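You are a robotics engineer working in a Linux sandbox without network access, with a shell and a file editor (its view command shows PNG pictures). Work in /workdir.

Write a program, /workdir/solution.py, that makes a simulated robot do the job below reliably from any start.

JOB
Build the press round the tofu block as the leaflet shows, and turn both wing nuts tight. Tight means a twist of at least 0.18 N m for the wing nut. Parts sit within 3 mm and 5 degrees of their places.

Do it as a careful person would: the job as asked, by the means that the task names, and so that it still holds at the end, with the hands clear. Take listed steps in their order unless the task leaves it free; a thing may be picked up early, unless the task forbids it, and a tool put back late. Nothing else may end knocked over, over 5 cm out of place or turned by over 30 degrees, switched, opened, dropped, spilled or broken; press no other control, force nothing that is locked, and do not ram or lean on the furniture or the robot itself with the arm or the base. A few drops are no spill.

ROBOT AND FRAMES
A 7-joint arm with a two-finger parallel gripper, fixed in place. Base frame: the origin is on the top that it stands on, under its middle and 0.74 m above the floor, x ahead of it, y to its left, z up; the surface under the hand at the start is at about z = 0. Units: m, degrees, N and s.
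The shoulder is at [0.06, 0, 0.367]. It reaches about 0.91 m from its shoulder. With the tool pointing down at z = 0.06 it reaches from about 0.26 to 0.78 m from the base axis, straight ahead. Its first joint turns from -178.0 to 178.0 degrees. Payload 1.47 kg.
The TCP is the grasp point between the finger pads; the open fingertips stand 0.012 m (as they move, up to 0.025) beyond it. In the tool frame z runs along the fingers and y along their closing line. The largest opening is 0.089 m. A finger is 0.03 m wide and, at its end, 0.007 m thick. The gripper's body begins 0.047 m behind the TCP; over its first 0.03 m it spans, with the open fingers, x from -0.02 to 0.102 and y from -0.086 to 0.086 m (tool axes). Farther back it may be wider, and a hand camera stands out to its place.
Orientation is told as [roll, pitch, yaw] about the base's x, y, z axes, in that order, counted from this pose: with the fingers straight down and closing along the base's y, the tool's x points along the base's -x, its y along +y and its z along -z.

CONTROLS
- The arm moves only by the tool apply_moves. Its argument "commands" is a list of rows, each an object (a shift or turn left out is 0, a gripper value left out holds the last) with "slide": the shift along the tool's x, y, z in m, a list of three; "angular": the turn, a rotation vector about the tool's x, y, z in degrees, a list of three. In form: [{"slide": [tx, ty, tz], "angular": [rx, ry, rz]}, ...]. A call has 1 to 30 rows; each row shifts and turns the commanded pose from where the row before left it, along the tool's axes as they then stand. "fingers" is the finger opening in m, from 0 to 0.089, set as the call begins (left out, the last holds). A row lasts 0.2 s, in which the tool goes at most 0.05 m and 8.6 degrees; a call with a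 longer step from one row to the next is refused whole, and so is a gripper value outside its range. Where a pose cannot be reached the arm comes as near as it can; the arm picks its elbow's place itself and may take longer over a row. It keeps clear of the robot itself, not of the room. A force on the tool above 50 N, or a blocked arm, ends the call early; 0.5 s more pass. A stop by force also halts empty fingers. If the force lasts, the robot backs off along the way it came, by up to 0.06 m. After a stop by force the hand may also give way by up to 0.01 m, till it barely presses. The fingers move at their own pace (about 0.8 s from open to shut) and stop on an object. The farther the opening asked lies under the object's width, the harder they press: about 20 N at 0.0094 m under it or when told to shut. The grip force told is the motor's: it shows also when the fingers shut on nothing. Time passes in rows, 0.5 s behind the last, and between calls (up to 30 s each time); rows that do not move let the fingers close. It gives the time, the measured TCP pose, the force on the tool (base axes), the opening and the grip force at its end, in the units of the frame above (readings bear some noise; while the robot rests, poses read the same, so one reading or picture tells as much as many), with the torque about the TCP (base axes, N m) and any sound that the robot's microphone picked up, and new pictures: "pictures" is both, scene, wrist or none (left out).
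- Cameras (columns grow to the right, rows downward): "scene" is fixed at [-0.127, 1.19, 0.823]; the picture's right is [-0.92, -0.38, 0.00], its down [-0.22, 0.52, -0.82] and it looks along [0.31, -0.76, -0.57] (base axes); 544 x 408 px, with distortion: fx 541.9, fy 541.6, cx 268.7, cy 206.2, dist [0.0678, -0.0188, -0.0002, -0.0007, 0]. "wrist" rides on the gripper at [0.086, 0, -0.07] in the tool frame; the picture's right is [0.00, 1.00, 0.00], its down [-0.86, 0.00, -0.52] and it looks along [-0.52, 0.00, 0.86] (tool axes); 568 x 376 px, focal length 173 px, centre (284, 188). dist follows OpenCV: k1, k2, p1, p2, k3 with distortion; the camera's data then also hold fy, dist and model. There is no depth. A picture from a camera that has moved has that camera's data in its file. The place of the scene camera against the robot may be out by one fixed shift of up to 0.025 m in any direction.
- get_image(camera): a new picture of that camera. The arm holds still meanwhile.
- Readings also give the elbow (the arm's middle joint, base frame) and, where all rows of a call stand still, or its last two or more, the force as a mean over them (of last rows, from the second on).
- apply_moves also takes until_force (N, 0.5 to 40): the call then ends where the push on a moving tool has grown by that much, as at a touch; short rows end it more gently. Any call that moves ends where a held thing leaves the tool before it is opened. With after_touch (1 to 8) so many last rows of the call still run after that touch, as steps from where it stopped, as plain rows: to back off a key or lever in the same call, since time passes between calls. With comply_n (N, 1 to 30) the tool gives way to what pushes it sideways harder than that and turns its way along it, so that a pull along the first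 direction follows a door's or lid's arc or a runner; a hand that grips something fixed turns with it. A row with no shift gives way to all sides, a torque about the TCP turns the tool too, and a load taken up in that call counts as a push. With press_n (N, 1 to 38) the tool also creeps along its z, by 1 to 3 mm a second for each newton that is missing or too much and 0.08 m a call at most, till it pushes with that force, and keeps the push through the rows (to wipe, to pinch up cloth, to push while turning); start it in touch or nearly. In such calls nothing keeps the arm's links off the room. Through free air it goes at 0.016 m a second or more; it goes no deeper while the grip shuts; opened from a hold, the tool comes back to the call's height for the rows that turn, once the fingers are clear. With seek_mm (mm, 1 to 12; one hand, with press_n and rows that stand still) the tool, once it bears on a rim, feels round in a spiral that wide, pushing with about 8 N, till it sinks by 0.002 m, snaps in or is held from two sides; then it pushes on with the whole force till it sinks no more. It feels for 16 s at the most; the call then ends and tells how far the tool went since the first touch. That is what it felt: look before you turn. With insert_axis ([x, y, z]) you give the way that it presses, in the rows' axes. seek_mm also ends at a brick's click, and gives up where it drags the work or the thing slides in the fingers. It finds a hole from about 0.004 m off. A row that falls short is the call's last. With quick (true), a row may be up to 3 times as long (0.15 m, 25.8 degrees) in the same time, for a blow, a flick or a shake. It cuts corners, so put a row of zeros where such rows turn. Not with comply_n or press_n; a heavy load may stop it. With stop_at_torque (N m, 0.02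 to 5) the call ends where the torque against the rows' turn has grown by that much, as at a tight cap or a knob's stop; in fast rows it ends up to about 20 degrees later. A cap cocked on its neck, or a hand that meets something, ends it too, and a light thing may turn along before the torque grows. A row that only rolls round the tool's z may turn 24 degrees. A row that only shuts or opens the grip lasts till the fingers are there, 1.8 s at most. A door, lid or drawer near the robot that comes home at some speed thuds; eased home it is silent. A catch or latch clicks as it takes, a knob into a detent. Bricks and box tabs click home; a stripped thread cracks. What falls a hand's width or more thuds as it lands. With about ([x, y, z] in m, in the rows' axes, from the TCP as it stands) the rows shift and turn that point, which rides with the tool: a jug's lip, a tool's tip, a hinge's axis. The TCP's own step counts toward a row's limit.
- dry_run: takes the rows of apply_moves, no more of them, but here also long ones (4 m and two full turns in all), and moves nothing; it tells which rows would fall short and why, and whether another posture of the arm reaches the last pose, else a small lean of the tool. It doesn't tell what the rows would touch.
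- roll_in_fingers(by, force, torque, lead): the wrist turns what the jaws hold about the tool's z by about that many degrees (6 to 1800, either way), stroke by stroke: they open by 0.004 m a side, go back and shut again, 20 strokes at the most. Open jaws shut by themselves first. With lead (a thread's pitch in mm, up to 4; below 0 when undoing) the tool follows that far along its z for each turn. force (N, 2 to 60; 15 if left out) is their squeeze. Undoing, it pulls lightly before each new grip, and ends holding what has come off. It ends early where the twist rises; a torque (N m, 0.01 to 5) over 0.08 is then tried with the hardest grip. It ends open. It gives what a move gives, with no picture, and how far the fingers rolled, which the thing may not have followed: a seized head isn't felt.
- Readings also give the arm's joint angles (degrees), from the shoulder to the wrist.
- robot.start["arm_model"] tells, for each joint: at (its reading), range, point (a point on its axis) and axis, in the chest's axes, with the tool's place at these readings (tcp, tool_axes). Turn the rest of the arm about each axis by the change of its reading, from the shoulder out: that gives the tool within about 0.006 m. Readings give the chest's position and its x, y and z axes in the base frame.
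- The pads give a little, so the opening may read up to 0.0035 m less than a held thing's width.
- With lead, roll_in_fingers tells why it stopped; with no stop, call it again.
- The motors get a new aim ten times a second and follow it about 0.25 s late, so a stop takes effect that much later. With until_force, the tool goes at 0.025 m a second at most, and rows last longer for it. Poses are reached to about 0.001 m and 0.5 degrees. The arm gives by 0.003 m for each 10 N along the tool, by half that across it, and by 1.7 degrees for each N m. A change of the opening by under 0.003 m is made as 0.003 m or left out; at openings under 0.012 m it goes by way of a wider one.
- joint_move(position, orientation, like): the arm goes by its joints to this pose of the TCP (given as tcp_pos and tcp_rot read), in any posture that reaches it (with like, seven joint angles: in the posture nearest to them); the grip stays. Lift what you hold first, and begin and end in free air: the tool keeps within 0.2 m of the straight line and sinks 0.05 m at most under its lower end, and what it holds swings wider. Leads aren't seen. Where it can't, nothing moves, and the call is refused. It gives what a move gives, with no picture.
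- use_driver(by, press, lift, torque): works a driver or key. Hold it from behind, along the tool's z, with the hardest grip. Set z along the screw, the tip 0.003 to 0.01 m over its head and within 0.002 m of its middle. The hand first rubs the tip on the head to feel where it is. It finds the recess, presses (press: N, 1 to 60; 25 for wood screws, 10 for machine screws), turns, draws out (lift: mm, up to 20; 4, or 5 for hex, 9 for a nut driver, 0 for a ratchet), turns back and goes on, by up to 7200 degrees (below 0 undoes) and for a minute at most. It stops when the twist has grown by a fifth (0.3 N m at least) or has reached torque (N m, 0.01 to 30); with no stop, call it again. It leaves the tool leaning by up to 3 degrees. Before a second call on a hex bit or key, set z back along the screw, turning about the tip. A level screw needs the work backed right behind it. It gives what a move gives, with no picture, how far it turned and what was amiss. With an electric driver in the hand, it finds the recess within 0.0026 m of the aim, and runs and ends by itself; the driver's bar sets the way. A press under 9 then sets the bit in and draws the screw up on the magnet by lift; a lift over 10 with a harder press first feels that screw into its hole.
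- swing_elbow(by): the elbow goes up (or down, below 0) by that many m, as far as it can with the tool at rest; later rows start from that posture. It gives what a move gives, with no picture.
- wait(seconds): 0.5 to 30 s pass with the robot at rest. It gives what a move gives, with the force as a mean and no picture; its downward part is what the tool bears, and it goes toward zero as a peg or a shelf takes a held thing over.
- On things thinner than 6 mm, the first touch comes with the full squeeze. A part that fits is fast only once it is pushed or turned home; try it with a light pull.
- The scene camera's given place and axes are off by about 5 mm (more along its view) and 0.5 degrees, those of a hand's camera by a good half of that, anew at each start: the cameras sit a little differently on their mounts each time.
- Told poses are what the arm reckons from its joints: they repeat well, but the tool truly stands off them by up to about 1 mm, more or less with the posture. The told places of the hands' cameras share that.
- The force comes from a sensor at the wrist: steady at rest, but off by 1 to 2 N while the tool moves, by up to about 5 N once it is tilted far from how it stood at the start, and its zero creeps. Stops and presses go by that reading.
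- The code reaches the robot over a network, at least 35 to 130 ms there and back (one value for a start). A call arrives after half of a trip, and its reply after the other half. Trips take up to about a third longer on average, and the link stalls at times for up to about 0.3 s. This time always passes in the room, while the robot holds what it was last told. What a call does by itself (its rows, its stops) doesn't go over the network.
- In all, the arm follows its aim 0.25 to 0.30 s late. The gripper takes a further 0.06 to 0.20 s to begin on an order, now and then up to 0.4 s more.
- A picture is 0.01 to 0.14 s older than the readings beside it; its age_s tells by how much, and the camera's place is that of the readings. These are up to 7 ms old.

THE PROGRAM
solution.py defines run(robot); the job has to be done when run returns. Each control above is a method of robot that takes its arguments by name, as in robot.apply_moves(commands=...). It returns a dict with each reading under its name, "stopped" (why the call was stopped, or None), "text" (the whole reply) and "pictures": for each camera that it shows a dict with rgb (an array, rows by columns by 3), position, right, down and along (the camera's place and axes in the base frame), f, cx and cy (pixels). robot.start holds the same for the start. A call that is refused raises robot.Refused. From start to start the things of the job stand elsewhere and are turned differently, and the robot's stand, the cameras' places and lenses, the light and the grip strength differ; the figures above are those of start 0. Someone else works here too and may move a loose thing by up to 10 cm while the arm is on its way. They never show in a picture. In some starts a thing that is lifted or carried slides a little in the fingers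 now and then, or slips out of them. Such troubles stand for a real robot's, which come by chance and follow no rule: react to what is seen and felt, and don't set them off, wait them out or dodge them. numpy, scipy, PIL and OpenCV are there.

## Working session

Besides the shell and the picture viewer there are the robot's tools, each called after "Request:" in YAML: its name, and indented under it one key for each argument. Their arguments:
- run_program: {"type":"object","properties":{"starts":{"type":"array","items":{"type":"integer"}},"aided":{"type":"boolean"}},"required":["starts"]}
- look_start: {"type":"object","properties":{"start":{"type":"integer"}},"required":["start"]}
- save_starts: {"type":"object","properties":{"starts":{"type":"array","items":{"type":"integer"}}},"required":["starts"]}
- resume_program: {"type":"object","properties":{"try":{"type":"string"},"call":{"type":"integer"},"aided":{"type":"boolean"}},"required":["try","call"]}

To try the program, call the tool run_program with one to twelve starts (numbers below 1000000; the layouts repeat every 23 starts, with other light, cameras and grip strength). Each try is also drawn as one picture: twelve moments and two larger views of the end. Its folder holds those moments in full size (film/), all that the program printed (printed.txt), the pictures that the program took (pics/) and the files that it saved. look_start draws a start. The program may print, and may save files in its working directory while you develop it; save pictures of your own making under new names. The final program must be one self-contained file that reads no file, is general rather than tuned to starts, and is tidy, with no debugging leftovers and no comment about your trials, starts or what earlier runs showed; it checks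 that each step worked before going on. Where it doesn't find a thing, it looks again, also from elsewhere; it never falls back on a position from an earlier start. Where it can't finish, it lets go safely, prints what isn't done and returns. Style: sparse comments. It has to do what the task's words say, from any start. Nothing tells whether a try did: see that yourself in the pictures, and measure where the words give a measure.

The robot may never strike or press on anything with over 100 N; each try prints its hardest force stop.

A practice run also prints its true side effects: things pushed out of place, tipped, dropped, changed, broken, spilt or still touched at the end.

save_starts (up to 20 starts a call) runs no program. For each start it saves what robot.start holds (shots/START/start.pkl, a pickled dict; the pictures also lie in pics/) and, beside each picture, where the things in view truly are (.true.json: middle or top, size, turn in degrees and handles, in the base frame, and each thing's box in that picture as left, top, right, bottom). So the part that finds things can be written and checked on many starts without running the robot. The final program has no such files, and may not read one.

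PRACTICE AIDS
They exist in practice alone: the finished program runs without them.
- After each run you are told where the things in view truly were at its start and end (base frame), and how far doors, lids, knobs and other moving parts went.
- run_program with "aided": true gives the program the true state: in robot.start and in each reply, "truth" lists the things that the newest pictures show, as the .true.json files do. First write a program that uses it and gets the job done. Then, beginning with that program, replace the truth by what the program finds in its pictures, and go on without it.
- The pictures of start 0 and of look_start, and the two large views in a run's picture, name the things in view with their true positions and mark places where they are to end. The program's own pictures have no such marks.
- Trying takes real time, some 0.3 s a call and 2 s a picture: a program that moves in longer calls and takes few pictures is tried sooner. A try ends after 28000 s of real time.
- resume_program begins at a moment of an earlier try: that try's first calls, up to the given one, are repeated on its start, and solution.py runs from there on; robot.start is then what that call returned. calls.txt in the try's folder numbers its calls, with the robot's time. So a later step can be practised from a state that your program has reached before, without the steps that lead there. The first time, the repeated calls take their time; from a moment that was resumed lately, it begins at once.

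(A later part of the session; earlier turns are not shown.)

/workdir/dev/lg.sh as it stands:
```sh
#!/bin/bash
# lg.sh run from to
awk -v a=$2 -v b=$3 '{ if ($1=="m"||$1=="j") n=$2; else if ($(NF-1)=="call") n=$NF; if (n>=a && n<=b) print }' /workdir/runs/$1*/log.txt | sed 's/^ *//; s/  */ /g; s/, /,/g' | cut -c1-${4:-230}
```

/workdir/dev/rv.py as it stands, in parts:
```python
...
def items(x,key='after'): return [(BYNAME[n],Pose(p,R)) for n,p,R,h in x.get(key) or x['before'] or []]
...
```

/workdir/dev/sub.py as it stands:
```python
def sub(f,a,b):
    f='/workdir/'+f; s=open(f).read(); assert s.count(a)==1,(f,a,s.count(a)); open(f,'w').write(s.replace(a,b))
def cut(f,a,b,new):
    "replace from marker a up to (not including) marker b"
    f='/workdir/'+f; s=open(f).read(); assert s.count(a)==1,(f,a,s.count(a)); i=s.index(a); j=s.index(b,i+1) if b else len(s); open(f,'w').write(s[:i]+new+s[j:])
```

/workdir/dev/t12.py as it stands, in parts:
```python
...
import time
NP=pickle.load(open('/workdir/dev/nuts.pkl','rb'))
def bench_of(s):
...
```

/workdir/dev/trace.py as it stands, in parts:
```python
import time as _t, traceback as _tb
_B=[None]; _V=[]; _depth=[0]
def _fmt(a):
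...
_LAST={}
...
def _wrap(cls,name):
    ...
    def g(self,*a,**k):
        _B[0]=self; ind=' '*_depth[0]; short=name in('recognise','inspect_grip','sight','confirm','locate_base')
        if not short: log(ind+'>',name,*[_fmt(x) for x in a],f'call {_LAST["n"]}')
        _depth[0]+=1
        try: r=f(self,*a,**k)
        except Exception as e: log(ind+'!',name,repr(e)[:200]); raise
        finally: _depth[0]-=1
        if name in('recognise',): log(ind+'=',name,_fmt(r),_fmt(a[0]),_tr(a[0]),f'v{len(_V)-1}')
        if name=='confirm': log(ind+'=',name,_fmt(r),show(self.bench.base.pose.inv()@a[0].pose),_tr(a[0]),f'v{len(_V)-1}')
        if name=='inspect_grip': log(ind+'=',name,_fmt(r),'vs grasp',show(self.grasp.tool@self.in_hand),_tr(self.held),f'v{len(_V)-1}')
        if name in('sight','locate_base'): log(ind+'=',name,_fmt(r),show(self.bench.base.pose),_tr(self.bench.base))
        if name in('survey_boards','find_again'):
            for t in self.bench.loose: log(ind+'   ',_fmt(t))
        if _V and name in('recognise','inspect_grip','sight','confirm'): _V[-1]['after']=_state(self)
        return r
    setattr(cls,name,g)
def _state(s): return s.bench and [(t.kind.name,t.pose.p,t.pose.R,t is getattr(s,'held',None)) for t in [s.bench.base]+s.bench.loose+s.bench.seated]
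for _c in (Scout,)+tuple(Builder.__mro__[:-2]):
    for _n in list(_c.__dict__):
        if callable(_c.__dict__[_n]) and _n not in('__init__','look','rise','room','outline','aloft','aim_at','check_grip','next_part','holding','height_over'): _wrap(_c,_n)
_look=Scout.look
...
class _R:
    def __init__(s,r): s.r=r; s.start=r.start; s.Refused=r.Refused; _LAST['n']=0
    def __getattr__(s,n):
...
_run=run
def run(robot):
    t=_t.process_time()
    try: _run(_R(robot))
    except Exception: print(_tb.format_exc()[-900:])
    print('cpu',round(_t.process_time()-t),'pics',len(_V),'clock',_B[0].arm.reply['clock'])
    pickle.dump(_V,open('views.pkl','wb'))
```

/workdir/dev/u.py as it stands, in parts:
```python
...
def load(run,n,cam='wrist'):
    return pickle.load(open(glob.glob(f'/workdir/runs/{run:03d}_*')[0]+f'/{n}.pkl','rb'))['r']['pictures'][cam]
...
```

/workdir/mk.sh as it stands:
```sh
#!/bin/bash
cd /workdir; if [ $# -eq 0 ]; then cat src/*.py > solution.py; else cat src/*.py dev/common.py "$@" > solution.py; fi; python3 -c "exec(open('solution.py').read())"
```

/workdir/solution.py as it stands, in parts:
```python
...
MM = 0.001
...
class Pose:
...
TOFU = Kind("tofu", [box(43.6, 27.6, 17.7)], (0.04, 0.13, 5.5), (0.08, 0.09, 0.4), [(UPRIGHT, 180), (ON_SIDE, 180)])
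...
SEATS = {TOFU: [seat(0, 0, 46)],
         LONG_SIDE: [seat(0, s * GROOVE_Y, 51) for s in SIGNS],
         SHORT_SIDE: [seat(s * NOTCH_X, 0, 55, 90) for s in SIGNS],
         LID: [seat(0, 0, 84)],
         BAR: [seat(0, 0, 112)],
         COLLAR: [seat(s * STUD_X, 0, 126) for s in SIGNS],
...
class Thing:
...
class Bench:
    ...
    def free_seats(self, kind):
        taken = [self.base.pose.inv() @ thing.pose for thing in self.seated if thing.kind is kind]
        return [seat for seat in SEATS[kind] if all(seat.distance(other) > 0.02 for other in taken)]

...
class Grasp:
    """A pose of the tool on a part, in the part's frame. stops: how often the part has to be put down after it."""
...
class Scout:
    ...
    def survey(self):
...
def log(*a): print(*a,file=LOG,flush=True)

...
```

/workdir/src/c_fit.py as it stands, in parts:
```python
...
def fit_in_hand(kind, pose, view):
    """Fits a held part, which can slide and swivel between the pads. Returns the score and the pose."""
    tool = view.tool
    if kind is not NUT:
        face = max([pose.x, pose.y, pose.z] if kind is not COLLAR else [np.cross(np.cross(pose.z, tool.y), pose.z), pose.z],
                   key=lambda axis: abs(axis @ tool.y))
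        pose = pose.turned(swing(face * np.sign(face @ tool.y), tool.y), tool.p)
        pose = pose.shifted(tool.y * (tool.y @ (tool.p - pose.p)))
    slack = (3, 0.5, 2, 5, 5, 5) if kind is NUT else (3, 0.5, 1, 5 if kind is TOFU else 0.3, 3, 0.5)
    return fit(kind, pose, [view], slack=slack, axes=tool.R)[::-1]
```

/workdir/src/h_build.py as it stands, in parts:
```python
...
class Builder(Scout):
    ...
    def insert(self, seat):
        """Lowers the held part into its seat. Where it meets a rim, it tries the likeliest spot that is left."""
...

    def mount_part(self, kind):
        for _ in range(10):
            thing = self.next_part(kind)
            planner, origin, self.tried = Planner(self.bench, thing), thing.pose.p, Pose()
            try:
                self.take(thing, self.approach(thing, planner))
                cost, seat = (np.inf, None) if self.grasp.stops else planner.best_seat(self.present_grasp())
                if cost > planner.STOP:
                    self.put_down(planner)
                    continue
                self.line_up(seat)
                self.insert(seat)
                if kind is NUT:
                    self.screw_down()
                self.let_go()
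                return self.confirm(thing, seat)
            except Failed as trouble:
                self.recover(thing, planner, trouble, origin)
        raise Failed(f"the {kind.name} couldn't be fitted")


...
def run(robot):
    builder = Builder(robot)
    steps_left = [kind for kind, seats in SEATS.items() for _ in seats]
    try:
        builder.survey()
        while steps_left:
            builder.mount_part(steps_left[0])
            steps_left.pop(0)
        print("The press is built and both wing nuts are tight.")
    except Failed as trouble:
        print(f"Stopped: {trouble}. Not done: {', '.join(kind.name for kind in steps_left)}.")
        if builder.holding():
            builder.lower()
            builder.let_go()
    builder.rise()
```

View /workdir/tmp/n.png

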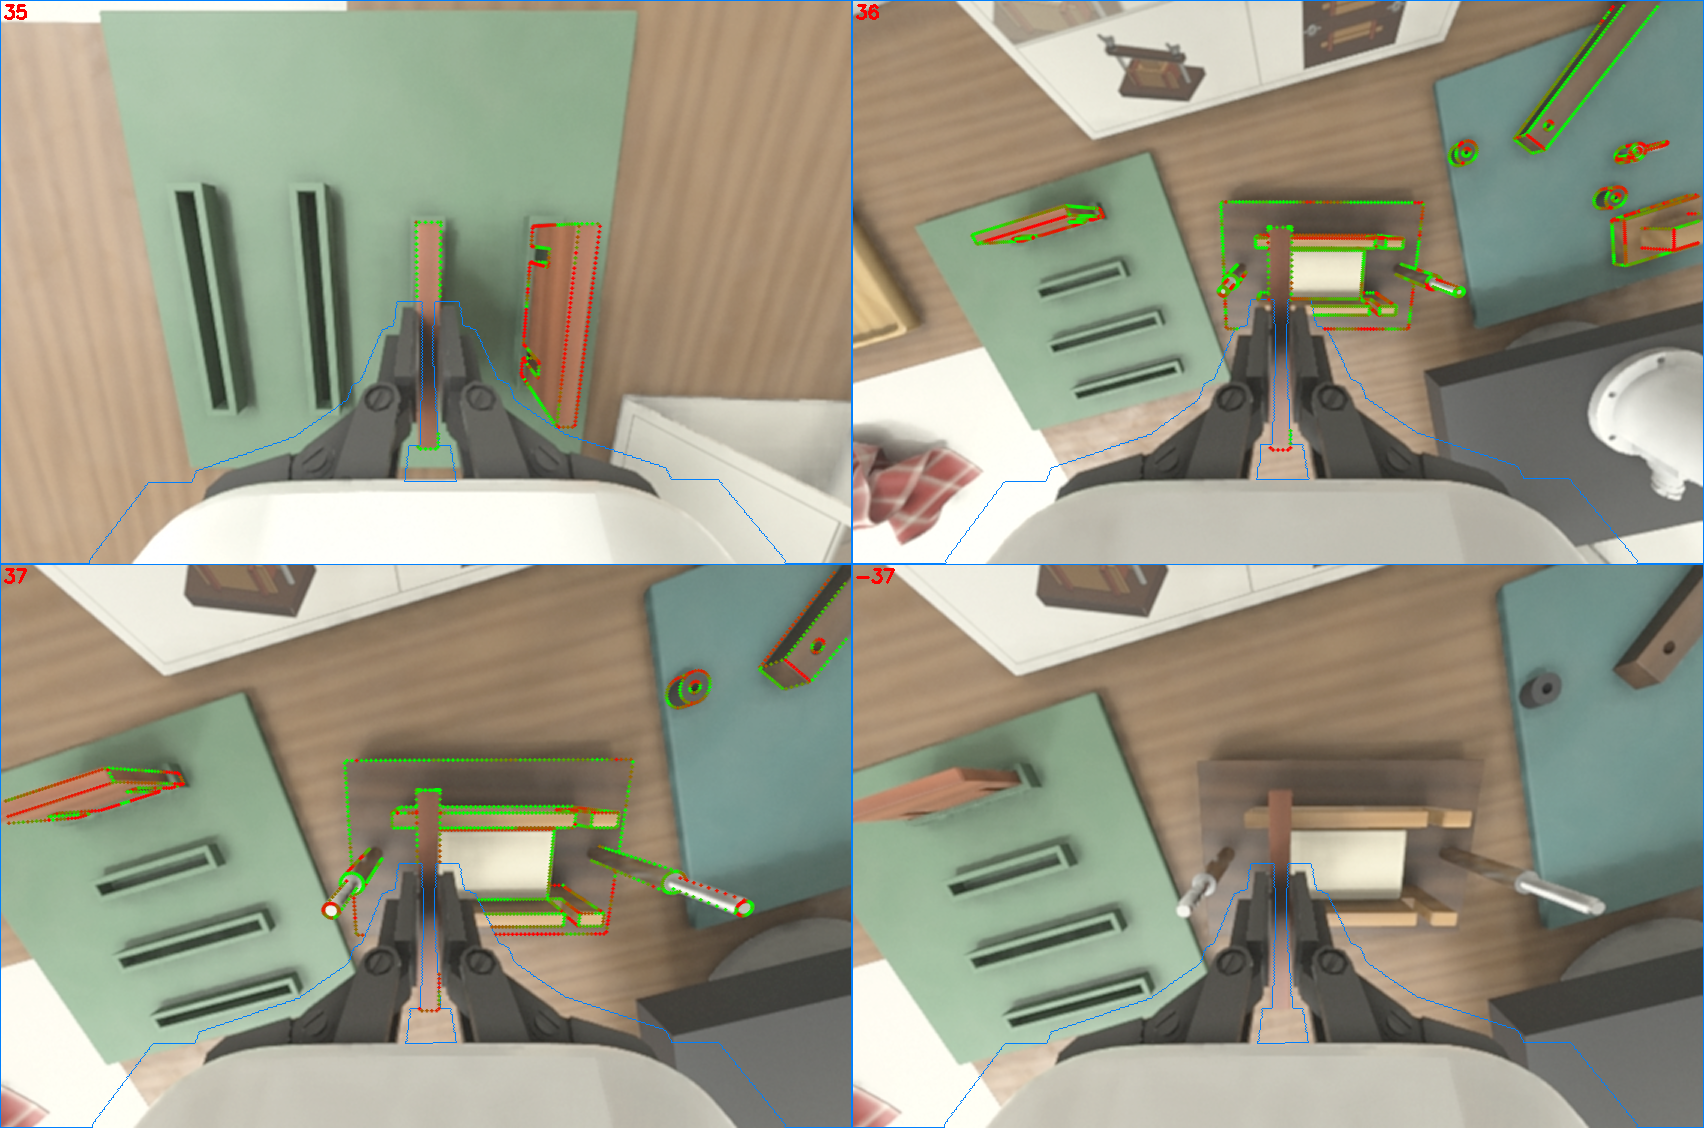

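```bash
cd /workdir; dev/lg.sh 015 120 185 200
```

```text
m 120 1 [-0.1 -0.1 10. ] {} t 187.2 [248.4 311.4 248.7] [-0.1,0.2,-105.8] w 10.1 g 28.0 F [0.7,-0.6,-0.3] T [0.1,0.1,0.0] 
m 121 29 [ -0.6 -0. 140.2] {'until_force': 5} t 193.7 [248.4 311.3 109.8] [-0.1,0.2,-105.7] w 10.1 g 27.7 F [0.1,-1.2,-0.1] T [0.18,0.0,0.0] 
= inspect_grip 0.8324 vs grasp [ 0.2 -0.4 -0.7] rpy [ 0.1 -0.3 -0.3] TRUE d [-0.1 0.4 -0.7] yaw -106.0 tilt 0 v31
= locate_base 0.5644 [282.7 301. -0. ] rpy [-0. 0. 74.] TRUE d [ -0.3 0. -70. ] yaw -106.0 tilt 0
= sight None [282.7 301. -0. ] rpy [-0. 0. 74.] TRUE d [ -0.3 0. -70. ] yaw -106.0 tilt 0
> insert [ 0. 36. 51.] rpy [ 0. 0. 180.] call 122
m 123 3 [-0.4 0.2 4.4] {} t 195.0 [248.6 311.7 105. ] [-0.1,0.2,-105.7] w 10.1 g 28.2 F [0.2,-1.1,-0.5] T [0.17,0.01,0.0] 
m 124 1 [-0.7 0.1 0.8] {} t 195.8 [248.8 310.4 104. ] [-0.1,0.2,-106.3] w 10.1 g 27.6 F [0.3,-1.0,0.0] T [0.16,0.03,-0.01] 
m 125 1 [ 0.2 -0.3 0. ] {} t 196.6 [248.4 310.5 103.8] [-0.1,0.7,-105.7] w 10.1 g 27.9 F [0.6,-1.1,-0.2] T [0.18,0.07,0.0] 
m 126 8 [-0. -0. 5.3] {'until_force': 4} t 198.8 [248.2 310.3 98.6] [-0.1,0.7,-105.7] w 10.1 g 27.9 F [0.0,-1.4,-0.4] T [0.21,-0.01,0.0] 
m 127 2 [-0. -0. 2.1] {'until_force': 4} t 199.8 [248.4 310.8 96.8] [-0.1,0.7,-105.7] w 10.1 g 27.7 F [0.2,-1.5,-0.1] T [0.14,0.02,0.0] 
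m 128 11 [-0.1 -0. 7.3] {'until_force': 4} t 201.7 [248.4 310.8 93.9] [-0.1,0.6,-105.7] w 10.1 g 27.5 F [0.3,-1.2,0.5] T [0.12,0.05,-0.01] stopped in row 7: the force on the tool changed by as much a
> let_go call 128
m 129 1 [0. 0. 0.] {'fingers': 0.022} t 202.7 [248.4 310.9 93.8] [-0.1,0.6,-105.7] w 21.8 g 0.1 F [0.4,-1.1,0.5] T [0.16,0.05,0.0] 
m 130 4 [ 0.3 -0. -35. ] {} t 204.1 [248.3 310.9 128.4] [-0.1,0.7,-105.8] w 21.8 g 0.1 F [0.2,-1.1,0.4] T [0.16,0.02,0.0] 
= confirm 0.8436 [ 0.4 36.7 51.6] rpy [ -1. 0.2 179.9] TRUE d [-0.4 1.6 0.6] yaw -106.0 tilt 0 v32
> mount_part short side call 131
> approach short side [348.6 601.5 37. ] rpy [ 0. -0. -89.9] . call 131
> travel [347.5 594.1 213.6] rpy [180. -20. 90.1] [348.6 596.4 92.7] rpy [180. -20. 90.1] [348.6 596.4 78. ] rpy [180. -20. 90.1] call 131
m 132 5 [ 0.7 0.1 -81.2] {} t 206.0 [248.5 311.1 210. ] [0.0,0.7,-105.7] w 21.8 g 0.1 F [0.3,-1.0,-0.1] T [0.17,0.02,0.0] 
j 133 t 208.0 [348. 595. 214.] [ 62. 32. 1. 98. 16. 33. -40.] [ 0. 0. -0. -0. 0. 0. -0.] w 21.8 g 0.0 
m 134 4 [-18.7 1.1 58. ] {'fingers': 0.02} t 209.6 [349.3 596.7 152.5] [-0.1,19.9,-89.9] w 19.1 g 0.1 F [0.9,-1.2,1.2] T [0.14,0.11,0.04] 
= recognise 0.8497 short side [347.7 602.1 37. ] rpy [ 0. -0. -90.1] TRUE d [-1.3 1.1 0. ] yaw -90.0 tilt 0 v33
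m 136 10 [-15.8 -0.9 45.4] {'until_force': 6} t 212.3 [347.6 596.6 104.9] [-0.1,19.9,-89.9] w 19.1 g 0.1 F [0.9,-0.9,0.7] T [0.11,0.12,0.05] 
= recognise 0.8765 short side [347.8 601.9 37. ] rpy [ 0. -0. -90.] TRUE d [-1.2 0.9 -0. ] yaw -90.0 tilt 0 v34
> take short side [347.8 601.9 37. ] rpy [ 0. -0. -90.] . call 137
m 138 2 [-2.2 0.1 5.6] {'fingers': 0.02} t 213.6 [347.4 596.6 99. ] [-0.1,19.9,-89.9] w 19.1 g 0.0 F [0.8,-1.3,0.8] T [0.16,0.1,0.04] 
m 139 11 [-7.1 0. 19.4] {'until_force': 4} t 216.4 [347.6 597. 78.1] [-0.2,19.9,-89.9] w 19.1 g 0.1 F [0.7,-0.8,1.1] T [0.07,0.09,0.04] 
m 140 1 [0. 0. 0.] {'fingers': 0.0} t 217.6 [347.6 597.1 78.3] [-0.2,19.9,-89.9] w 10.1 g 27.6 F [0.6,-0.7,1.2] T [0.12,0.08,0.04] 
m 141 5 [ 5.5 0. -15. ] {} t 219.2 [347.7 597. 93.9] [-0.1,19.9,-89.9] w 10.1 g 28.0 F [0.8,-1.0,0.5] T [0.11,0.09,0.03] 
= inspect_grip 0.9471 vs grasp [-0.1 -0.4 0.1] rpy [ 0. 1.6 -0.2] TRUE d [-0.8 1.1 0. ] yaw -90.0 tilt 1 v35
> present_grasp call 142
> line_up [52. 0. 55.] rpy [ 0. 0. 90.] call 142
> travel [293.1 351.7 253. ] rpy [-180. -18.4 -15.8] [293.1 351.7 96. ] rpy [-180. -18.4 -15.8] call 142
m 143 10 [ 52.6 -1.1 -151.3] {} t 221.9 [347. 595. 254.1] [-0.1,19.9,-89.9] w 10.1 g 27.8 F [0.8,-1.2,0.7] T [0.12,0.09,0.02] 
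j 144 t 223.8 [220. 355. 289.] [ 62. -22. 0. 150. 15. 39. -38.] [ 1. -0. -1. 0. -0. -0. 0.] w 10.1 g 28.0 
refused joint_move it found no way there; nothing moved [ 62. -22. 9. 150. 153. -52. -78.]
refused joint_move it found no way there; nothing moved [ 62. -22. 4. 150. 84. -7. -58.]
j 145 t 225.5 [264. 414. 352.] [ 62. -22. 2. 150. 49. 16. -48.] [-0. 0. 0. -0. 1. 0. -1.] w 10.1 g 27.4 
j 146 t 227.0 [335. 370. 374.] [ 62. -22. 4. 150. 84. -7. -58.] [-1. -0. 1. 1. -4. 0. 4.] w 10.1 g 27.5 
refused joint_move it found no way there; nothing moved [ 62. -22. 9. 150. 153. -52. -78.]
j 147 t 228.5 [342. 257. 337.] [ 62. -22. 7. 150. 117. -29. -66.] [ 0. 0. -0. -0. 0. 0. -1.] w 10.1 g 28.1 
j 148 t 230.0 [231. 147. 288.] [ 62. -22. 9. 150. 153. -52. -78.] [ 1. -0. -0. 0. -0. -0. 0.] w 10.1 g 27.4 
j 149 t 231.7 [293. 352. 253.] [ 62. 21. 9. 105. 153. -56. -78.] [-1. 0. 1. -0. -1. -0. 0.] w 10.1 g 28.0 
= inspect_grip 0.6424 vs grasp [ 2.4 -0.7 -1.5] rpy [0.1 0.8 0. ] TRUE d [0.7 0.1 4.5] yaw 164.0 tilt 4 v36
= locate_base 0.6029 [282.2 301.8 -0. ] rpy [-0. 0. 73.8] TRUE d [ -0.8 0.8 -70. ] yaw -106.0 tilt 0
= sight None [282.2 301.8 -0. ] rpy [-0. 0. 73.8] TRUE d [ -0.8 0.8 -70. ] yaw -106.0 tilt 0
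m 151 1 [-1.8 -0.2 9.9] {} t 232.6 [294.5 351.9 242.8] [0.0,18.9,163.8] w 10.1 g 27.3 F [0.0,-1.2,-0.7] T [0.17,-0.05,0.03] 
m 152 17 [-27.8 0.2 79.9] {'until_force': 5} t 236.6 [295. 351.3 158.3] [0.1,18.9,163.8] w 10.1 g 27.0 F [0.0,-1.3,-0.5] T [0.19,-0.04,0.05] 
= inspect_grip 0.6043 vs grasp [ 1.8 -0.5 -2.7] rpy [0.1 1.2 0.2] TRUE d [ 1.5 -0. 3.6] yaw 164.0 tilt 4 v37
= locate_base 0.6585 [282.6 301.4 0. ] rpy [-0. 0. 73.8] TRUE d [ -0.4 0.4 -70. ] yaw -106.0 tilt 0
= sight None [282.6 301.4 0. ] rpy [-0. 0. 73.8] TRUE d [ -0.4 0.4 -70. ] yaw -106.0 tilt 0
> insert [52. 0. 55.] rpy [ 0. 0. 90.] call 153
m 154 2 [-1.1 -0.1 2.1] {} t 237.7 [295.3 351.6 156.5] [-0.3,18.9,163.6] w 10.1 g 28.0 F [0.0,-1.1,-0.8] T [0.16,-0.04,0.03] 
m 155 1 [-0.8 0.2 0.8] {} t 238.5 [294.2 351.9 155.4] [-0.4,18.9,163.6] w 10.1 g 28.0 F [0.2,-1.3,-0.5] T [0.19,-0.01,0.04] 
m 156 1 [0.3 0.2 0.3] {} t 239.3 [294.8 351.6 155.3] [0.1,18.8,163.7] w 10.1 g 28.2 F [0.2,-1.3,-0.4] T [0.19,-0.01,0.03] 
m 157 9 [-1.8 -0. 5.3] {'until_force': 4} t 241.7 [294.3 351.7 149.4] [0.1,18.8,163.8] w 10.1 g 27.6 F [0.3,-1.2,-0.2] T [0.17,0.02,0.03] 
m 158 30 [-14.5 -0. 42.3] {'until_force': 4} t 245.4 [294.7 351.6 130.4] [0.1,19.2,163.6] w 10.1 g 27.7 F [0.5,-1.3,-0.2] T [0.2,0.05,0.03] stopped in row 16: the force on the tool changed by as much 
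m 159 1 [ 0.8 0. -2.4] {} t 246.2 [294.3 351. 133.4] [0.0,19.2,163.7] w 10.1 g 27.6 F [0.3,-0.8,-0.8] T [0.15,-0.01,0.03] 
m 160 1 [-0.4 -0.2 0.3] {} t 247.0 [294.4 351.1 133.1] [0.0,18.7,163.7] w 10.1 g 28.1 F [0.3,-1.1,-0.7] T [0.16,-0.01,0.01] 
m 161 1 [-0.4 -0.1 0. ] {} t 247.8 [293.6 351.5 133.1] [0.0,18.7,163.7] w 10.1 g 27.6 F [0.0,-1.1,-0.8] T [0.15,-0.05,0.02] 
m 162 1 [0.3 0. 0.2] {} t 248.6 [293.7 351.4 133.1] [0.0,18.7,163.6] w 10.1 g 27.8 F [0.1,-1.0,-0.9] T [0.14,-0.05,0.01] 
m 163 1 [ 0.2 -0. 0.2] {} t 249.4 [294.9 350.9 132.9] [-0.5,18.7,163.0] w 10.1 g 28.1 F [0.2,-1.3,-0.5] T [0.17,0.0,0.03] 
m 164 1 [-0.7 -0.1 -0.2] {} t 250.2 [293.8 352.2 132.6] [0.1,18.7,163.7] w 10.1 g 28.4 F [0.1,-1.6,-0.4] T [0.2,0.0,0.04] 
m 165 1 [ 0.4 0.6 -0.1] {} t 251.2 [293.4 351.9 133. ] [0.0,19.0,163.6] w 10.1 g 28.2 F [0.5,-0.9,-0.5] T [0.15,0.04,0.01] 
m 166 1 [0.5 0.3 0.3] {} t 252.1 [294.5 351.2 132.2] [0.0,19.2,163.6] w 10.1 g 27.8 F [0.1,-0.8,-0.5] T [0.14,-0.02,0.02] 
m 167 7 [-1.6 0. 4.5] {'until_force': 4} t 254.1 [294.4 350.7 128.9] [-0.5,18.7,163.5] w 10.1 g 27.4 F [0.5,-1.4,-0.5] T [0.19,0.01,0.03] 
m 168 19 [-8.8 0.1 25.7] {'until_force': 4} t 255.1 [294.8 350.9 127.9] [-0.5,18.7,163.5] w 10.1 g 28.2 F [0.5,-1.2,-0.1] T [0.16,0.01,0.03] stopped in row 2: the force on the tool changed by as much 
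m 169 1 [ 0.8 -0. -2.4] {} t 256.0 [294.5 350.6 130.6] [-0.5,18.7,163.5] w 10.1 g 28.2 F [0.2,-0.9,-0.8] T [0.13,-0.05,0.02] 
m 170 1 [-0.5 -0.4 -0. ] {} t 256.8 [293.6 351.5 130.8] [0.0,18.8,163.6] w 10.1 g 27.9 F [0.1,-1.2,-0.5] T [0.15,-0.12,0.03] 
m 171 1 [0.2 0. 0.4] {} t 257.6 [293.8 351.4 130.7] [0.0,18.7,163.6] w 10.1 g 27.8 F [0.0,-1.2,-0.6] T [0.14,-0.07,0.03] 
m 172 1 [ 0.1 -0. 0.3] {} t 258.4 [294.7 350.9 129.4] [0.0,18.7,163.6] w 10.1 g 27.6 F [0.3,-1.1,-0.4] T [0.18,0.0,0.03] 
m 173 1 [-0.3 -0.2 -0.9] {} t 259.2 [294. 351.3 130.3] [0.0,19.3,163.7] w 10.1 g 28.1 F [0.3,-1.0,-0.3] T [0.15,-0.01,0.01] 
m 174 1 [ 0. -0. -0.1] {} t 260.0 [293.8 351.2 130.3] [-0.5,18.8,163.5] w 10.1 g 28.0 F [0.4,-1.2,-0.6] T [0.17,0.02,0.02] 
m 175 8 [-1.7 0. 5.1] {'until_force': 4} t 262.3 [294.2 351.3 128.1] [-0.5,18.8,163.5] w 10.1 g 27.8 F [0.1,-1.5,0.5] T [0.2,0.01,0.04] stopped in row 8: the force on the tool changed by as much a
m 176 1 [ 0.8 -0. -2.4] {} t 263.1 [294. 351.3 130.2] [-0.5,18.8,163.5] w 10.1 g 28.1 F [0.1,-1.7,-0.6] T [0.25,-0.04,0.05] 
m 177 1 [ 0.1 -0.7 -0.3] {} t 263.9 [294.1 352. 130.9] [0.0,18.8,163.6] w 10.1 g 27.7 F [0.2,-1.9,-0.3] T [0.15,0.02,0.05] 
m 178 9 [-1.9 0. 5.5] {'until_force': 4} t 266.3 [294. 351.8 128.2] [0.0,18.7,163.7] w 10.1 g 27.5 F [0.5,-1.2,0.4] T [0.16,0.05,0.02] stopped in row 9: the force on the tool changed by as much a
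m 179 1 [ 0.8 -0. -2.4] {} t 267.1 [294.1 352. 130.1] [0.0,18.7,163.6] w 10.1 g 27.5 F [0.1,-1.1,-0.4] T [0.17,-0.02,0.03] 
m 180 1 [ 0.4 -0.4 -0.3] {} t 267.9 [294.8 352.7 130.9] [0.2,18.8,163.7] w 10.1 g 27.9 F [0.1,-2.5,-0.8] T [0.11,0.01,0.05] 
m 181 9 [-1.8 0. 5.4] {'until_force': 4} t 270.0 [294.5 352.1 127.9] [0.1,18.7,163.7] w 10.1 g 28.0 F [0.0,-1.6,0.2] T [0.13,0.04,0.03] stopped in row 8: the force on the tool changed by as much a
m 182 1 [ 0.8 -0. -2.4] {} t 270.8 [294.6 352.2 131. ] [0.1,18.8,163.7] w 10.1 g 27.7 F [0.5,-2.5,-0.9] T [0.13,0.08,0.06] 
m 183 1 [0.5 0.3 0.7] {} t 271.6 [294.7 352. 129.8] [-0.2,18.8,163.7] w 10.1 g 28.0 F [0.3,-2.4,-0.3] T [0.1,0.06,0.07] 
m 184 1 [ 0.7 0.2 -0.2] {} t 272.4 [295.4 351.4 130.7] [-0.1,18.8,163.2] w 10.1 g 28.6 F [0.2,-2.0,-0.4] T [0.13,0.06,0.04] 
m 185 1 [-0.1 -0.1 0.2] {} t 273.2 [295.9 352. 130.7] [0.0,18.8,163.8] w 10.1 g 27.5 F [0.1,-2.4,-0.2] T [0.07,0.04,0.05] 
```

```bash
cd /workdir; grep -l "seek_mm\|press_n\|roll_in" dev/*.py runs/*/solution.py; grep -h "seek_mm\|press_n\|roll_in" dev/*.py | cut -c1-220; grep -h -i "spiral\|seek\|felt" runs/00[345]*/printed.txt | cut -c1-300 | head -20
```

```text
dev/e6.py
runs/011_start9/solution.py
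            a.follow(steps(a.aim,a.aim@Pose(R=turn(Z,60)),twist=16),press_n=4); s.st(f'turn {k}'); a.aim=Pose(a.aim.p*[1,1,0]+Z*(a.pose.p[2]-0.0003*a.force[2]),a.aim.R)
```

```bash
cd /workdir; python3 - <<'E'
import sys; sys.path.insert(0,'dev')
from sub import *
sub('dev/trace.py',"        _depth[0]+=1\n","        if name in('mount_part','insert','screw_down','line_up','take','put_down','tighten','approach','recover','inspect_press'): _S[(_LAST['n'],name)]=_full(self,a)\n        _depth[0]+=1\n")
sub('dev/trace.py',"def _state(s):","""_S={}
_KN={id(v):k for k,v in globals().items() if isinstance(v,Solid)}
def _pp(p): return p and (p.p.tolist(),p.R.tolist())
def _full(s,a):
    b=s.bench; L=lambda ts:[(_KN[id(t.kind)],_pp(t.pose)) for t in ts]; g=s.grasp
    return dict(base=_pp(b.base.pose),boards=L(b.boards),fixtures=L(b.fixtures),loose=L(b.loose),seated=L(b.seated),mount=_pp(s.mount),aim=_pp(s.arm.aim),
        held=b.loose.index(s.held) if s.held in b.loose else None,in_hand=_pp(s.in_hand),grasp=g and (_pp(g.tool),float(g.width),float(g.opening),int(g.stops)),seat=[_pp(x) for x in a if isinstance(x,Pose)])
def _restore(s,d):
    L=lambda ts:[Thing(globals()[k],Pose(*p)) for k,p in ts]; b=s.bench=Bench(Pose(*d['base']))
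    b.boards,b.fixtures,b.loose,b.seated=L(d['boards']),L(d['fixtures']),L(d['loose']),L(d['seated']); s.mount=Pose(*d['mount']); s.arm.aim=Pose(*d['aim'])
    if d['held'] is not None:
        s.held=b.loose[d['held']]; s.in_hand=Pose(*d['in_hand']); t,w,o,n=d['grasp']; s.grasp=Grasp(Pose(*t),w/MM,(o-w)/MM,0,n)
    _B[0]=s
    return [Pose(*p) for p in d['seat']]
def _state(s):""")
sub('dev/trace.py',"    pickle.dump(_V,open('views.pkl','wb'))","    pickle.dump(_V,open('views.pkl','wb')); pickle.dump(_S,open('states.pkl','wb'))")
sub('dev/trace.py',"_LAST['n']=0","_LAST['n']=_N0[0]")
sub('dev/trace.py',"_B=[None];","_N0=[0]; _B=[None];")
E
cat > dev/rs.py <<'E'
"rs.py run call [experiment.py]: builds solution.py that resumes from a logged state"
import sys,glob,pickle,os
run,call=sys.argv[1],int(sys.argv[2])
S=pickle.load(open(glob.glob(f'/workdir/runs/{run.replace("_","_start")}{"" if "_" in run else "*"}/states.pkl')[0],'rb'))
keys=[k for k in S if k[0]==call]
if not keys: print(list(S)); sys.exit(1)
t=f"\n_D={S[keys[0]]!r}\n_N0[0]={call}\n"
if len(sys.argv)>3: t+=open(sys.argv[3]).read()+"\ndef _run(robot):\n    b=Builder(robot); exp(b,*_restore(b,_D))\n"
else: t+="Builder.survey=lambda s:_restore(s,_D)\n"
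open('/workdir/tmp/rs_.py','w').write(t); os.system('/workdir/mk.sh dev/trace.py tmp/rs_.py'); print(keys)
E
cat > dev/sm.sh <<'E'
#!/bin/bash
# summary of a run's log
if [[ $1 == *_* ]]; then f=/workdir/runs/${1/_/_start}/log.txt; else f=$(ls /workdir/runs/$1*/log.txt|head -1); fi
grep -v '^ *[mj] ' $f | grep -v '> travel\|> let_go\|> lower\|> look_at\|= sight\|> line_up\|> take\|> squeeze\|> present' | grep -v '^ \{4,\}[a-z].* rpy'| sed 's/  */ /g; s/\[ /[/g; s/\. / /g; s/\.\]/]/g; s/ \]/]/g' | cut -c1-150
E
cat > dev/lg.sh <<'E'
#!/bin/bash
# lg.sh run from to
if [[ $1 == *_* ]]; then f=/workdir/runs/${1/_/_start}/log.txt; else f=$(ls /workdir/runs/$1*/log.txt|head -1); fi
awk -v a=$2 -v b=$3 '{ if ($1=="m"||$1=="j") n=$2; else if (NF>1 && $(NF-1)=="call") n=$NF; if (n>=a && n<=b) print }' $f | sed "s/^ *//; s/  */ /g; s/, /,/g; s/\[ /[/g; s/\. / /g; s/\.\]/]/g; s/ \]/]/g; s/until_force/uf/; s/'//g; s/: the force on the tool changed.*/ F/; s/ t [0-9.]* / /" | cut -c1-${4:-230}
E
python3 - <<'E'
import sys; sys.path.insert(0,'/workdir/dev')
from sub import *
sub('src/h_build.py',"""    steps_left = [kind for kind, seats in SEATS.items() for _ in seats]
    try:
        builder.survey()
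        while steps_left:
            builder.mount_part(steps_left[0])
            steps_left.pop(0)
""","""    try:
        builder.survey()
        while builder.parts_left():
            builder.mount_part(builder.parts_left()[0])
""")
sub('src/h_build.py',"for kind in steps_left)","for kind in builder.parts_left())")
sub('src/h_build.py',"    def mount_part(self, kind):","""    def parts_left(self):
        return [kind for kind in SEATS for _ in (self.bench.free_seats(kind) if self.bench else SEATS[kind])]

    def mount_part(self, kind):""")
sub('dev/trace.py',"'height_over'","'height_over','parts_left','present_grasp'")
sub('src/c_fit.py',"(3, 0.5, 1, 5 if kind is TOFU else 0.3, 3, 0.5)","(3, 0.5, 1, 5 if kind is TOFU else 0.3, 0.2 if 'side' in kind.name else 3, 0.5)")
E
./mk.sh dev/trace.py
```

```text
(no output)
```

Request:
run_program:
  starts: [9,5]
  aided: true

```text
start 9: the program ran to its end; ended at 445 s after 355 calls; force stops 0; side effects: none; picture: runs/016_start9/film.png
truly, at the start (base frame, m): tofu press base middle [0.283, 0.301, 0.07], turned -106.0 degrees; tofu block middle [0.227, 0.089, 0.028], turned 175.0 degrees; long mould side middle [0.199, 0.601, 0.041], turned -90.0 degrees; short mould side middle [0.349, 0.601, 0.037], turned -90.0 degrees; black collar middle [0.367, 0.104, 0.016], turned 176.0 degrees; long mould side middle [0.274, 0.601, 0.041], turned -90.0 degrees; short mould side middle [0.424, 0.601, 0.037], turned -90.0 degrees; black collar middle [0.268, -0.064, 0.016], turned 9.0 degrees; press lid middle [0.21, -0.121, 0.03], turned -87.0 degrees; press bar middle [0.435, -0.058, 0.018], turned 132.0 degrees; wing nut middle [0.314, -0.087, 0.021], turned -87.0 degrees; wing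 nut middle [0.411, -0.201, 0.019], turned 103.0 degrees; tofu press leaflet middle [0.595, 0.31, 0.133], turned -92.0 degrees
truly, at the end (base frame, m): tofu press base middle [0.283, 0.301, 0.07], turned -106.0 degrees; tofu block middle [0.282, 0.301, 0.046], turned 74.0 degrees; long mould side middle [0.249, 0.311, 0.051], turned -106.0 degrees; short mould side middle [0.349, 0.601, 0.037], turned -90.0 degrees; black collar middle [0.367, 0.104, 0.016], turned 176.0 degrees; long mould side middle [0.318, 0.291, 0.051], turned -106.0 degrees; short mould side middle [0.424, 0.601, 0.037], turned -90.0 degrees; black collar middle [0.268, -0.064, 0.016], turned 9.0 degrees; press lid middle [0.21, -0.121, 0.03], turned -87.0 degrees; press bar middle [0.435, -0.058, 0.018], turned 132.0 degrees; wing nut middle [0.314, -0.087, 0.021], turned -87.0 degrees; tofu press leaflet middle [0.595, 0.31, 0.133], turned -92.0 degrees; green board middle [0.314, 0.621, 0.011], turned -90.0 degrees; teal board middle [0.302, -0.047, 0.005], turned -87.0 degrees
Trying again: the tofu isn't in the fingers.
Trying again: the long side didn't go in.
Stopped: there is no place to put the long side down. Not done: long side, short side, short side, lid, bar, collar, collar, wing nut, wing nut.
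cpu 30 pics 37 clock 445.0

start 5: the program ran to its end; ended at 775 s after 522 calls; force stops 0; side effects: none; picture: runs/016_start5/film.png
truly, at the start (base frame, m): tofu press base middle [0.286, -0.319, 0.07], turned 178.0 degrees; tofu block middle [-0.014, -0.252, 0.028], turned -8.0 degrees; long mould side middle [0.57, -0.198, 0.041], turned -180.0 degrees; short mould side middle [0.57, -0.348, 0.037], turned -180.0 degrees; black collar middle [0.066, -0.277, 0.016], turned -152.0 degrees; long mould side middle [0.57, -0.273, 0.041], turned -180.0 degrees; short mould side middle [0.57, -0.423, 0.037], turned -180.0 degrees; black collar middle [-0.156, -0.313, 0.016], turned -9.0 degrees; press lid middle [-0.18, -0.239, 0.03], turned 26.0 degrees; press bar middle [0.019, -0.391, 0.018], turned 166.0 degrees; wing nut middle [-0.088, -0.489, 0.011], turned 179.0 degrees; wing nut middle [-0.199, -0.351, 0.009], turned 3.0 degrees; tofu press leaflet middle [0.288, -0.586, 0.133], turned -180.0 degrees; green board middle [0.59, -0.313, 0.011], turned -180.0 degrees
truly, at the end (base frame, m): tofu press base middle [0.286, -0.319, 0.07], turned 178.0 degrees; long mould side middle [0.288, -0.284, 0.051], turned 178.0 degrees; short mould side middle [0.234, -0.318, 0.055], turned 87.0 degrees; black collar middle [0.384, -0.324, 0.126], turned 100.0 degrees; short mould side middle [0.338, -0.322, 0.055], turned 87.0 degrees; black collar middle [0.189, -0.316, 0.126], turned -54.0 degrees; press lid middle [0.286, -0.32, 0.084], turned 178.0 degrees; press bar middle [0.286, -0.32, 0.112], turned -3.0 degrees; wing nut middle [-0.088, -0.489, 0.011], turned 179.0 degrees; wing nut middle [-0.032, -0.316, 0.021], turned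 -43.0 degrees; teal board middle [-0.03, -0.313, 0.005], turned -180.0 degrees
Trying again: the wing nut isn't in the fingers.
Trying again: the wing nut isn't in the fingers.
Trying again: the wing nut isn't in the fingers.
Trying again: the wing nut isn't in the fingers.
Trying again: the wing nut isn't in the fingers.
Trying again: the wing nut isn't in the fingers.
Trying again: the wing nut isn't in the fingers.
Trying again: the wing nut isn't in the fingers.
Trying again: the wing nut isn't in the fingers.
Stopped: the wing nut couldn't be fitted. Not done: wing nut, wing nut.
cpu 65 pics 118 clock 774.9
```

```bash
cd /workdir; dev/sm.sh 016_5 | grep -v locate_base | cut -c1-135 | head -110
```

```text
> survey call 0
 > sweep 70 call 0
 > study_base [285.6 -318.3 0] rpy [0 0 177] call 15
 > survey_boards  call 27
> mount_part tofu call 37
 > approach tofu [-14.2 -251.4 27.7] rpy [0 -0 172.6]  call 37
 = recognise 0.5946 tofu [-13.5 -251.6 27.7] rpy [0 -0 172.8] TRUE d [0.5 0.4 -0.3] yaw -8.0 tilt 0 v15
 = recognise 0.7843 tofu [-13.8 -251.4 27.7] rpy [0 -0 172.7] TRUE d [0.2 0.6 -0.3] yaw -8.0 tilt 0 v16
 = inspect_grip 0.3799 vs grasp [-0.2 1.1 -4.7] rpy [-0.4 -1 -0.2] TRUE d [1.2 -0.7 -5.3] yaw -7.0 tilt 0 v17
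 = inspect_grip 0.7106 vs grasp [-1 -1.5 -4] rpy [0.3 -3.5 0.1] TRUE d [-2 -0.9 -4.6] yaw 178.0 tilt 1 v18
 = inspect_grip 0.6543 vs grasp [-1.1 1.3 -4.7] rpy [0 -3.2 0.1] TRUE d [-1.8 1.1 -4.9] yaw 178.0 tilt 4 v19
 > insert [0 0 46] rpy [0 0 180] call 58
 = confirm 0.8599 [-1.6 1.2 46] rpy [0.1 0 -179.8] TRUE d [0.8 0 0] yaw 178.0 tilt 0 v20
> mount_part long side call 70
 > approach long side [570.8 -272.8 41] rpy [0 0 -179.6]  call 70
 = recognise 0.8712 long side [570.6 -272.8 41] rpy [0 0 -179.6] TRUE d [0.6 0.2 0] yaw -180.0 tilt 0 v21
 = recognise 0.8507 long side [570.8 -272.8 41] rpy [0 -0 -179.6] TRUE d [0.8 0.2 0] yaw -180.0 tilt 0 v22
 = inspect_grip 0.7541 vs grasp [1.1 -0.1 -0.3] rpy [-0 -0.1 0.4] TRUE d [0 0.1 -0.6] yaw -180.0 tilt 0 v23
 = inspect_grip 0.7461 vs grasp [1.3 -0.1 -0.8] rpy [-0.1 -0.1 0.3] TRUE d [-0.4 0.5 -0.9] yaw 178.0 tilt 0 v24
 = inspect_grip 0.7554 vs grasp [1.3 -0 -0.3] rpy [-0.1 -0 0.3] TRUE d [-0.1 0.2 -0.5] yaw 178.0 tilt 0 v25
 > insert [0 36 51] rpy [0 0 0] call 87
 = confirm 0.8945 [-0.3 36.1 51.1] rpy [0.1 -0.4 0] TRUE d [0.5 -0.3 0] yaw 178.0 tilt 0 v26
> mount_part long side call 100
 > approach long side [570.1 -197.8 41] rpy [0 0 -179.7]  call 100
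 = recognise 0.8641 long side [570.8 -198 41] rpy [0 0 -179.6] TRUE d [0.8 -0 -0] yaw -180.0 tilt 0 v27
 = recognise 0.8154 long side [570.8 -197.8 41] rpy [0 -0 -179.6] TRUE d [0.8 0.2 0] yaw -180.0 tilt 0 v28
 = inspect_grip 0.6562 vs grasp [-0.3 -0 0.5] rpy [0.1 0.1 0.3] TRUE d [1.4 0.2 0.7] yaw -180.0 tilt 0 v29
 = inspect_grip 0.706 vs grasp [0.7 -0 -0] rpy [0.1 0 0.4] TRUE d [0.7 0 -0.5] yaw 178.0 tilt 0 v30
 = inspect_grip 0.7781 vs grasp [1.2 0.1 0.1] rpy [0.1 0.2 0.3] TRUE d [-0.1 -0.3 -0.3] yaw 178.0 tilt 0 v31
 > insert [0 -36 51] rpy [0 0 0] call 117
 = confirm 0.8801 [-0.8 -36.4 51] rpy [0 -0.2 0.1] TRUE d [0.4 -0.1 -0.1] yaw 178.0 tilt 0 v32
> mount_part short side call 130
 > approach short side [571 -347.8 37] rpy [0 0 -179.4]  call 130
 = recognise 0.9432 short side [570 -348.1 37] rpy [0 0 -179.6] TRUE d [0 -0.1 -0] yaw -180.0 tilt 0 v33
 = recognise 0.8719 short side [570.2 -347.9 37] rpy [0 0 -179.4] TRUE d [0.2 0.1 -0] yaw -180.0 tilt 0 v34
 = inspect_grip 0.8444 vs grasp [1 -0.3 0.3] rpy [0.1 0.2 0.4] TRUE d [0.4 0.6 -0.2] yaw -180.0 tilt 0 v35
 refused joint_move it found no way there; nothing moved [-37 -22 -11 150 157 -37 -118]
 refused joint_move it found no way there; nothing moved [-38 -22 -5 150 87 -0 -85]
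 refused joint_move it found no way there; nothing moved [-37 -22 -11 150 157 -37 -118]
 = inspect_grip 0.812 vs grasp [2 0.3 -1] rpy [0.1 0.3 0.6] TRUE d [-0.4 1 -1.8] yaw 88.0 tilt 0 v36
 = inspect_grip 0.7758 vs grasp [2 0.4 -1] rpy [0.1 0.3 0.6] TRUE d [-0.5 1.4 -1.8] yaw 88.0 tilt 0 v37
 > insert [52 0 55] rpy [0 0 -90] call 152
 = confirm 0.8105 [50.3 1.3 54.1] rpy [-0.2 0.3 -90.6] TRUE d [0.9 -0 -1.1] yaw 87.0 tilt 0 v38
> mount_part short side call 175
 > approach short side [571.6 -422.8 37] rpy [0 0 -179.7]  call 175
 = recognise 0.8942 short side [569.9 -423.1 37] rpy [0 0 -179.8] TRUE d [-0.1 -0.1 0] yaw -180.0 tilt 0 v39
 = recognise 0.7781 short side [570.4 -423 37] rpy [0 0 -179.7] TRUE d [0.4 -0 -0] yaw -180.0 tilt 0 v40
 = inspect_grip 0.5894 vs grasp [1.2 -0.1 0.5] rpy [0.1 -0.2 0.2] TRUE d [-0.1 0.7 -0.3] yaw -180.0 tilt 1 v41
 refused joint_move it found no way there; nothing moved [-25 -22 -12 150 159 -42 -110]
 refused joint_move it found no way there; nothing moved [-33 -22 -7 150 90 1 -84]
 refused joint_move it found no way there; nothing moved [-25 -22 -12 150 159 -42 -110]
 refused joint_move it found no way there; nothing moved [-29 -22 -10 150 124 -21 -97]
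 = inspect_grip 0.8222 vs grasp [2 -0 -0.5] rpy [0.1 -0.2 0.3] TRUE d [0.5 0.6 -1.6] yaw 88.0 tilt 1 v42
 = inspect_grip 0.7274 vs grasp [2.5 -0.2 -0.7] rpy [0.1 -0.2 0.4] TRUE d [0.4 1.5 -1.9] yaw 88.0 tilt 0 v43
 > insert [-52 0 55] rpy [0 0 -90] call 198
 = confirm 0.8229 [-52 0.5 53.7] rpy [0 0.5 -90.4] TRUE d [-0.3 0.6 -1.3] yaw 87.0 tilt 0 v44
> mount_part lid call 209
 > approach lid [-180.1 -239.2 30] rpy [0 0 26.5]  call 209
 = recognise 0.7619 lid [-179.3 -238.3 30] rpy [0 0 26.8] TRUE d [0.7 0.7 -0] yaw 26.0 tilt 0 v45
 = recognise 0.7648 lid [-179.2 -238.6 30] rpy [0 0 26.7] TRUE d [0.8 0.4 -0] yaw 26.0 tilt 0 v46
 = inspect_grip 0.8177 vs grasp [-0.6 -0.5 -0.5] rpy [0.1 -1.4 0.4] TRUE d [0.4 -0.2 0.3] yaw 27.0 tilt 0 v47
 = inspect_grip 0.8003 vs grasp [0.3 -0.1 -0.9] rpy [-0.2 0.4 0.6] TRUE d [-0.4 0.4 -0.2] yaw 178.0 tilt 2 v48
 = inspect_grip 0.7021 vs grasp [-0.6 0 -0.4] rpy [-0.2 -1.4 0.4] TRUE d [0.5 0.4 -0.6] yaw 178.0 tilt 0 v49
 > insert [0 0 84] rpy [0 0 0] call 226
 = confirm 0.6642 [0.1 1 84.7] rpy [-0.4 0.9 0.1] TRUE d [0.3 -0.3 0.7] yaw 178.0 tilt 0 v50
> mount_part bar call 239
 > approach bar [19.5 -390.5 18] rpy [0 -0 166.3]  call 239
 = recognise 0.8688 bar [19 -390.8 18] rpy [0 0 166.3] TRUE d [0 0.2 0] yaw 166.0 tilt 0 v51
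 = recognise 0.841 bar [19 -390.8 18] rpy [0 0 166.3] TRUE d [-0 0.2 0] yaw 166.0 tilt 0 v52
 = inspect_grip 0.7884 vs grasp [0.1 0.2 0.4] rpy [0 0.2 0.1] TRUE d [0.7 -0.1 0.2] yaw 166.0 tilt 0 v53
 = inspect_grip 0.8024 vs grasp [0.2 0.1 0.2] rpy [0 0.3 0.2] TRUE d [-0.2 -0.1 -0.1] yaw -2.0 tilt 0 v54
 = inspect_grip 0.7191 vs grasp [1 0 0.6] rpy [0 0.1 0.3] TRUE d [1.3 0.1 0.8] yaw -2.0 tilt 0 v55
 > insert [0 0 112] rpy [0 0 180] call 256
 = confirm 0.8104 [0.7 0.5 111.7] rpy [-0.1 0.3 179.9] TRUE d [-0.6 0.5 -0.4] yaw -3.0 tilt 0 v56
> mount_part collar call 269
 > approach collar [65.5 -276.3 16] rpy [-0 0 1.3]  call 269
 = recognise 0.8885 collar [66.2 -277 16] rpy [-0 0 1.4] TRUE d [0.2 0 -0] yaw -152.0 tilt 0 v57
 = recognise 0.8503 collar [66.1 -277.3 16] rpy [-0 -0 1.5] TRUE d [0.1 -0.3 0] yaw -152.0 tilt 0 v58
 = inspect_grip 0.9226 vs grasp [-0 -0.2 -0.2] rpy [-0.2 -0.1 0.2] TRUE d [0.5 0.3 0] yaw -152.0 tilt 0 v59
 = inspect_grip 0.8912 vs grasp [-0 -0.3 0] rpy [-0.4 -0.1 0.2] TRUE d [0.1 0 -0] yaw 100.0 tilt 0 v60
 = inspect_grip 0.861 vs grasp [-0.1 0.2 -0] rpy [-0.3 -0.1 0.2] TRUE d [0.2 0.4 0.5] yaw 100.0 tilt 0 v61
 > insert [-98 0 126] rpy [0 0 75] call 286
 = confirm 0.7098 [-98.1 0.9 126.5] rpy [-0.7 -0.3 73.8] TRUE d [0.2 0.1 0.5] yaw 100.0 tilt 0 v62
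> mount_part collar call 295
 > approach collar [-156.1 -313.6 16] rpy [0 0 -1.8]  call 295
 = recognise 0.7885 collar [-156 -313 16] rpy [0 -0 -2.1] TRUE d [0 0 -0] yaw -9.0 tilt 0 v63
 = recognise 0.772 collar [-155.9 -313 16] rpy [0 -0 -1.7] TRUE d [0.1 -0 0] yaw -9.0 tilt 0 v64
 = inspect_grip 0.9809 vs grasp [-0.4 -0.2 -0] rpy [0.6 -0.6 0.2] TRUE d [0 0.1 0.3] yaw -9.0 tilt 0 v65
 = inspect_grip 0.962 vs grasp [-0.4 -0.3 0] rpy [0.4 -0.4 0.2] TRUE d [0.5 0.1 -0.5] yaw -54.0 tilt 1 v66
 = inspect_grip 0.9818 vs grasp [-0.2 -0.1 0.2] rpy [0.5 -0.5 0.2] TRUE d [0.7 0.7 -0.6] yaw -54.0 tilt 1 v67
 > insert [98 0 126] rpy [0 0 135] call 312
 = confirm 0.6579 [98.6 0.5 126.2] rpy [-0.2 -0.4 135.5] TRUE d [-0.3 0.1 0.2] yaw -54.0 tilt 0 v68
> mount_part wing nut call 321
 > approach wing nut [-87.3 -488.6 11] rpy [-0 0 -0.5]  call 321
 = recognise 0.7604 wing nut [-88.7 -488.7 11] rpy [-0 0 0.5] TRUE d [-0.7 0.3 0] yaw 179.0 tilt 0 v69
 = recognise 0.7509 wing nut [-88.6 -488.7 11] rpy [0 0 0.1] TRUE d [-0.6 0.3 0] yaw 179.0 tilt 0 v70
 ! inspect_grip Lost("the wing nut isn't in the fingers")
 ! take Lost("the wing nut isn't in the fingers")
 > recover wing nut [-88.6 -488.7 11] rpy [0 0 0.1]   [-0.0873 -0.4886 0.011] call 332
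 > find_again wing nut [-88.4 -488.1 28.4] rpy [0 0 0.1]  call 334
 > approach wing nut [-198.7 -351.5 9.3] rpy [85.8 -20.1 2.9]  call 340
 = recognise 0.7101 wing nut [-199.1 -350.5 9.7] rpy [91.8 -18.9 2.3] TRUE d [-0.1 0.5 0.7] yaw 3.0 tilt 89 v74
 = recognise 0.6969 wing nut [-199 -349.9 8.8] rpy [90.5 -18.5 4.1] TRUE d [0 1.1 -0.2] yaw 3.0 tilt 89 v75
 = inspect_grip 0.2728 vs grasp [-0.9 -1.2 -0.7] rpy [5.8 3.6 -2.3] TRUE d [4 0.9 -0.9] yaw -10.0 tilt 91 v76
 > put_down  call 352
 refused joint_move it found no way there; nothing moved [-34 -22 -16 150 107 -52 6]
 refused joint_move it found no way there; nothing moved [-34 -22 -16 150 107 -52 6]
 refused joint_move it found no way there; nothing moved [-55 -22 -15 150 80 -27 -5]
 = inspect_grip 0.333 vs grasp [-1.6 -1.1 -0.8] rpy [9.7 3.7 -3.6] TRUE d [0.7 -3.3 -1.4] yaw -53.0 tilt 30 v77
 > approach wing nut [-37.8 -318 21] rpy [0 0 -49.5]  call 365
```

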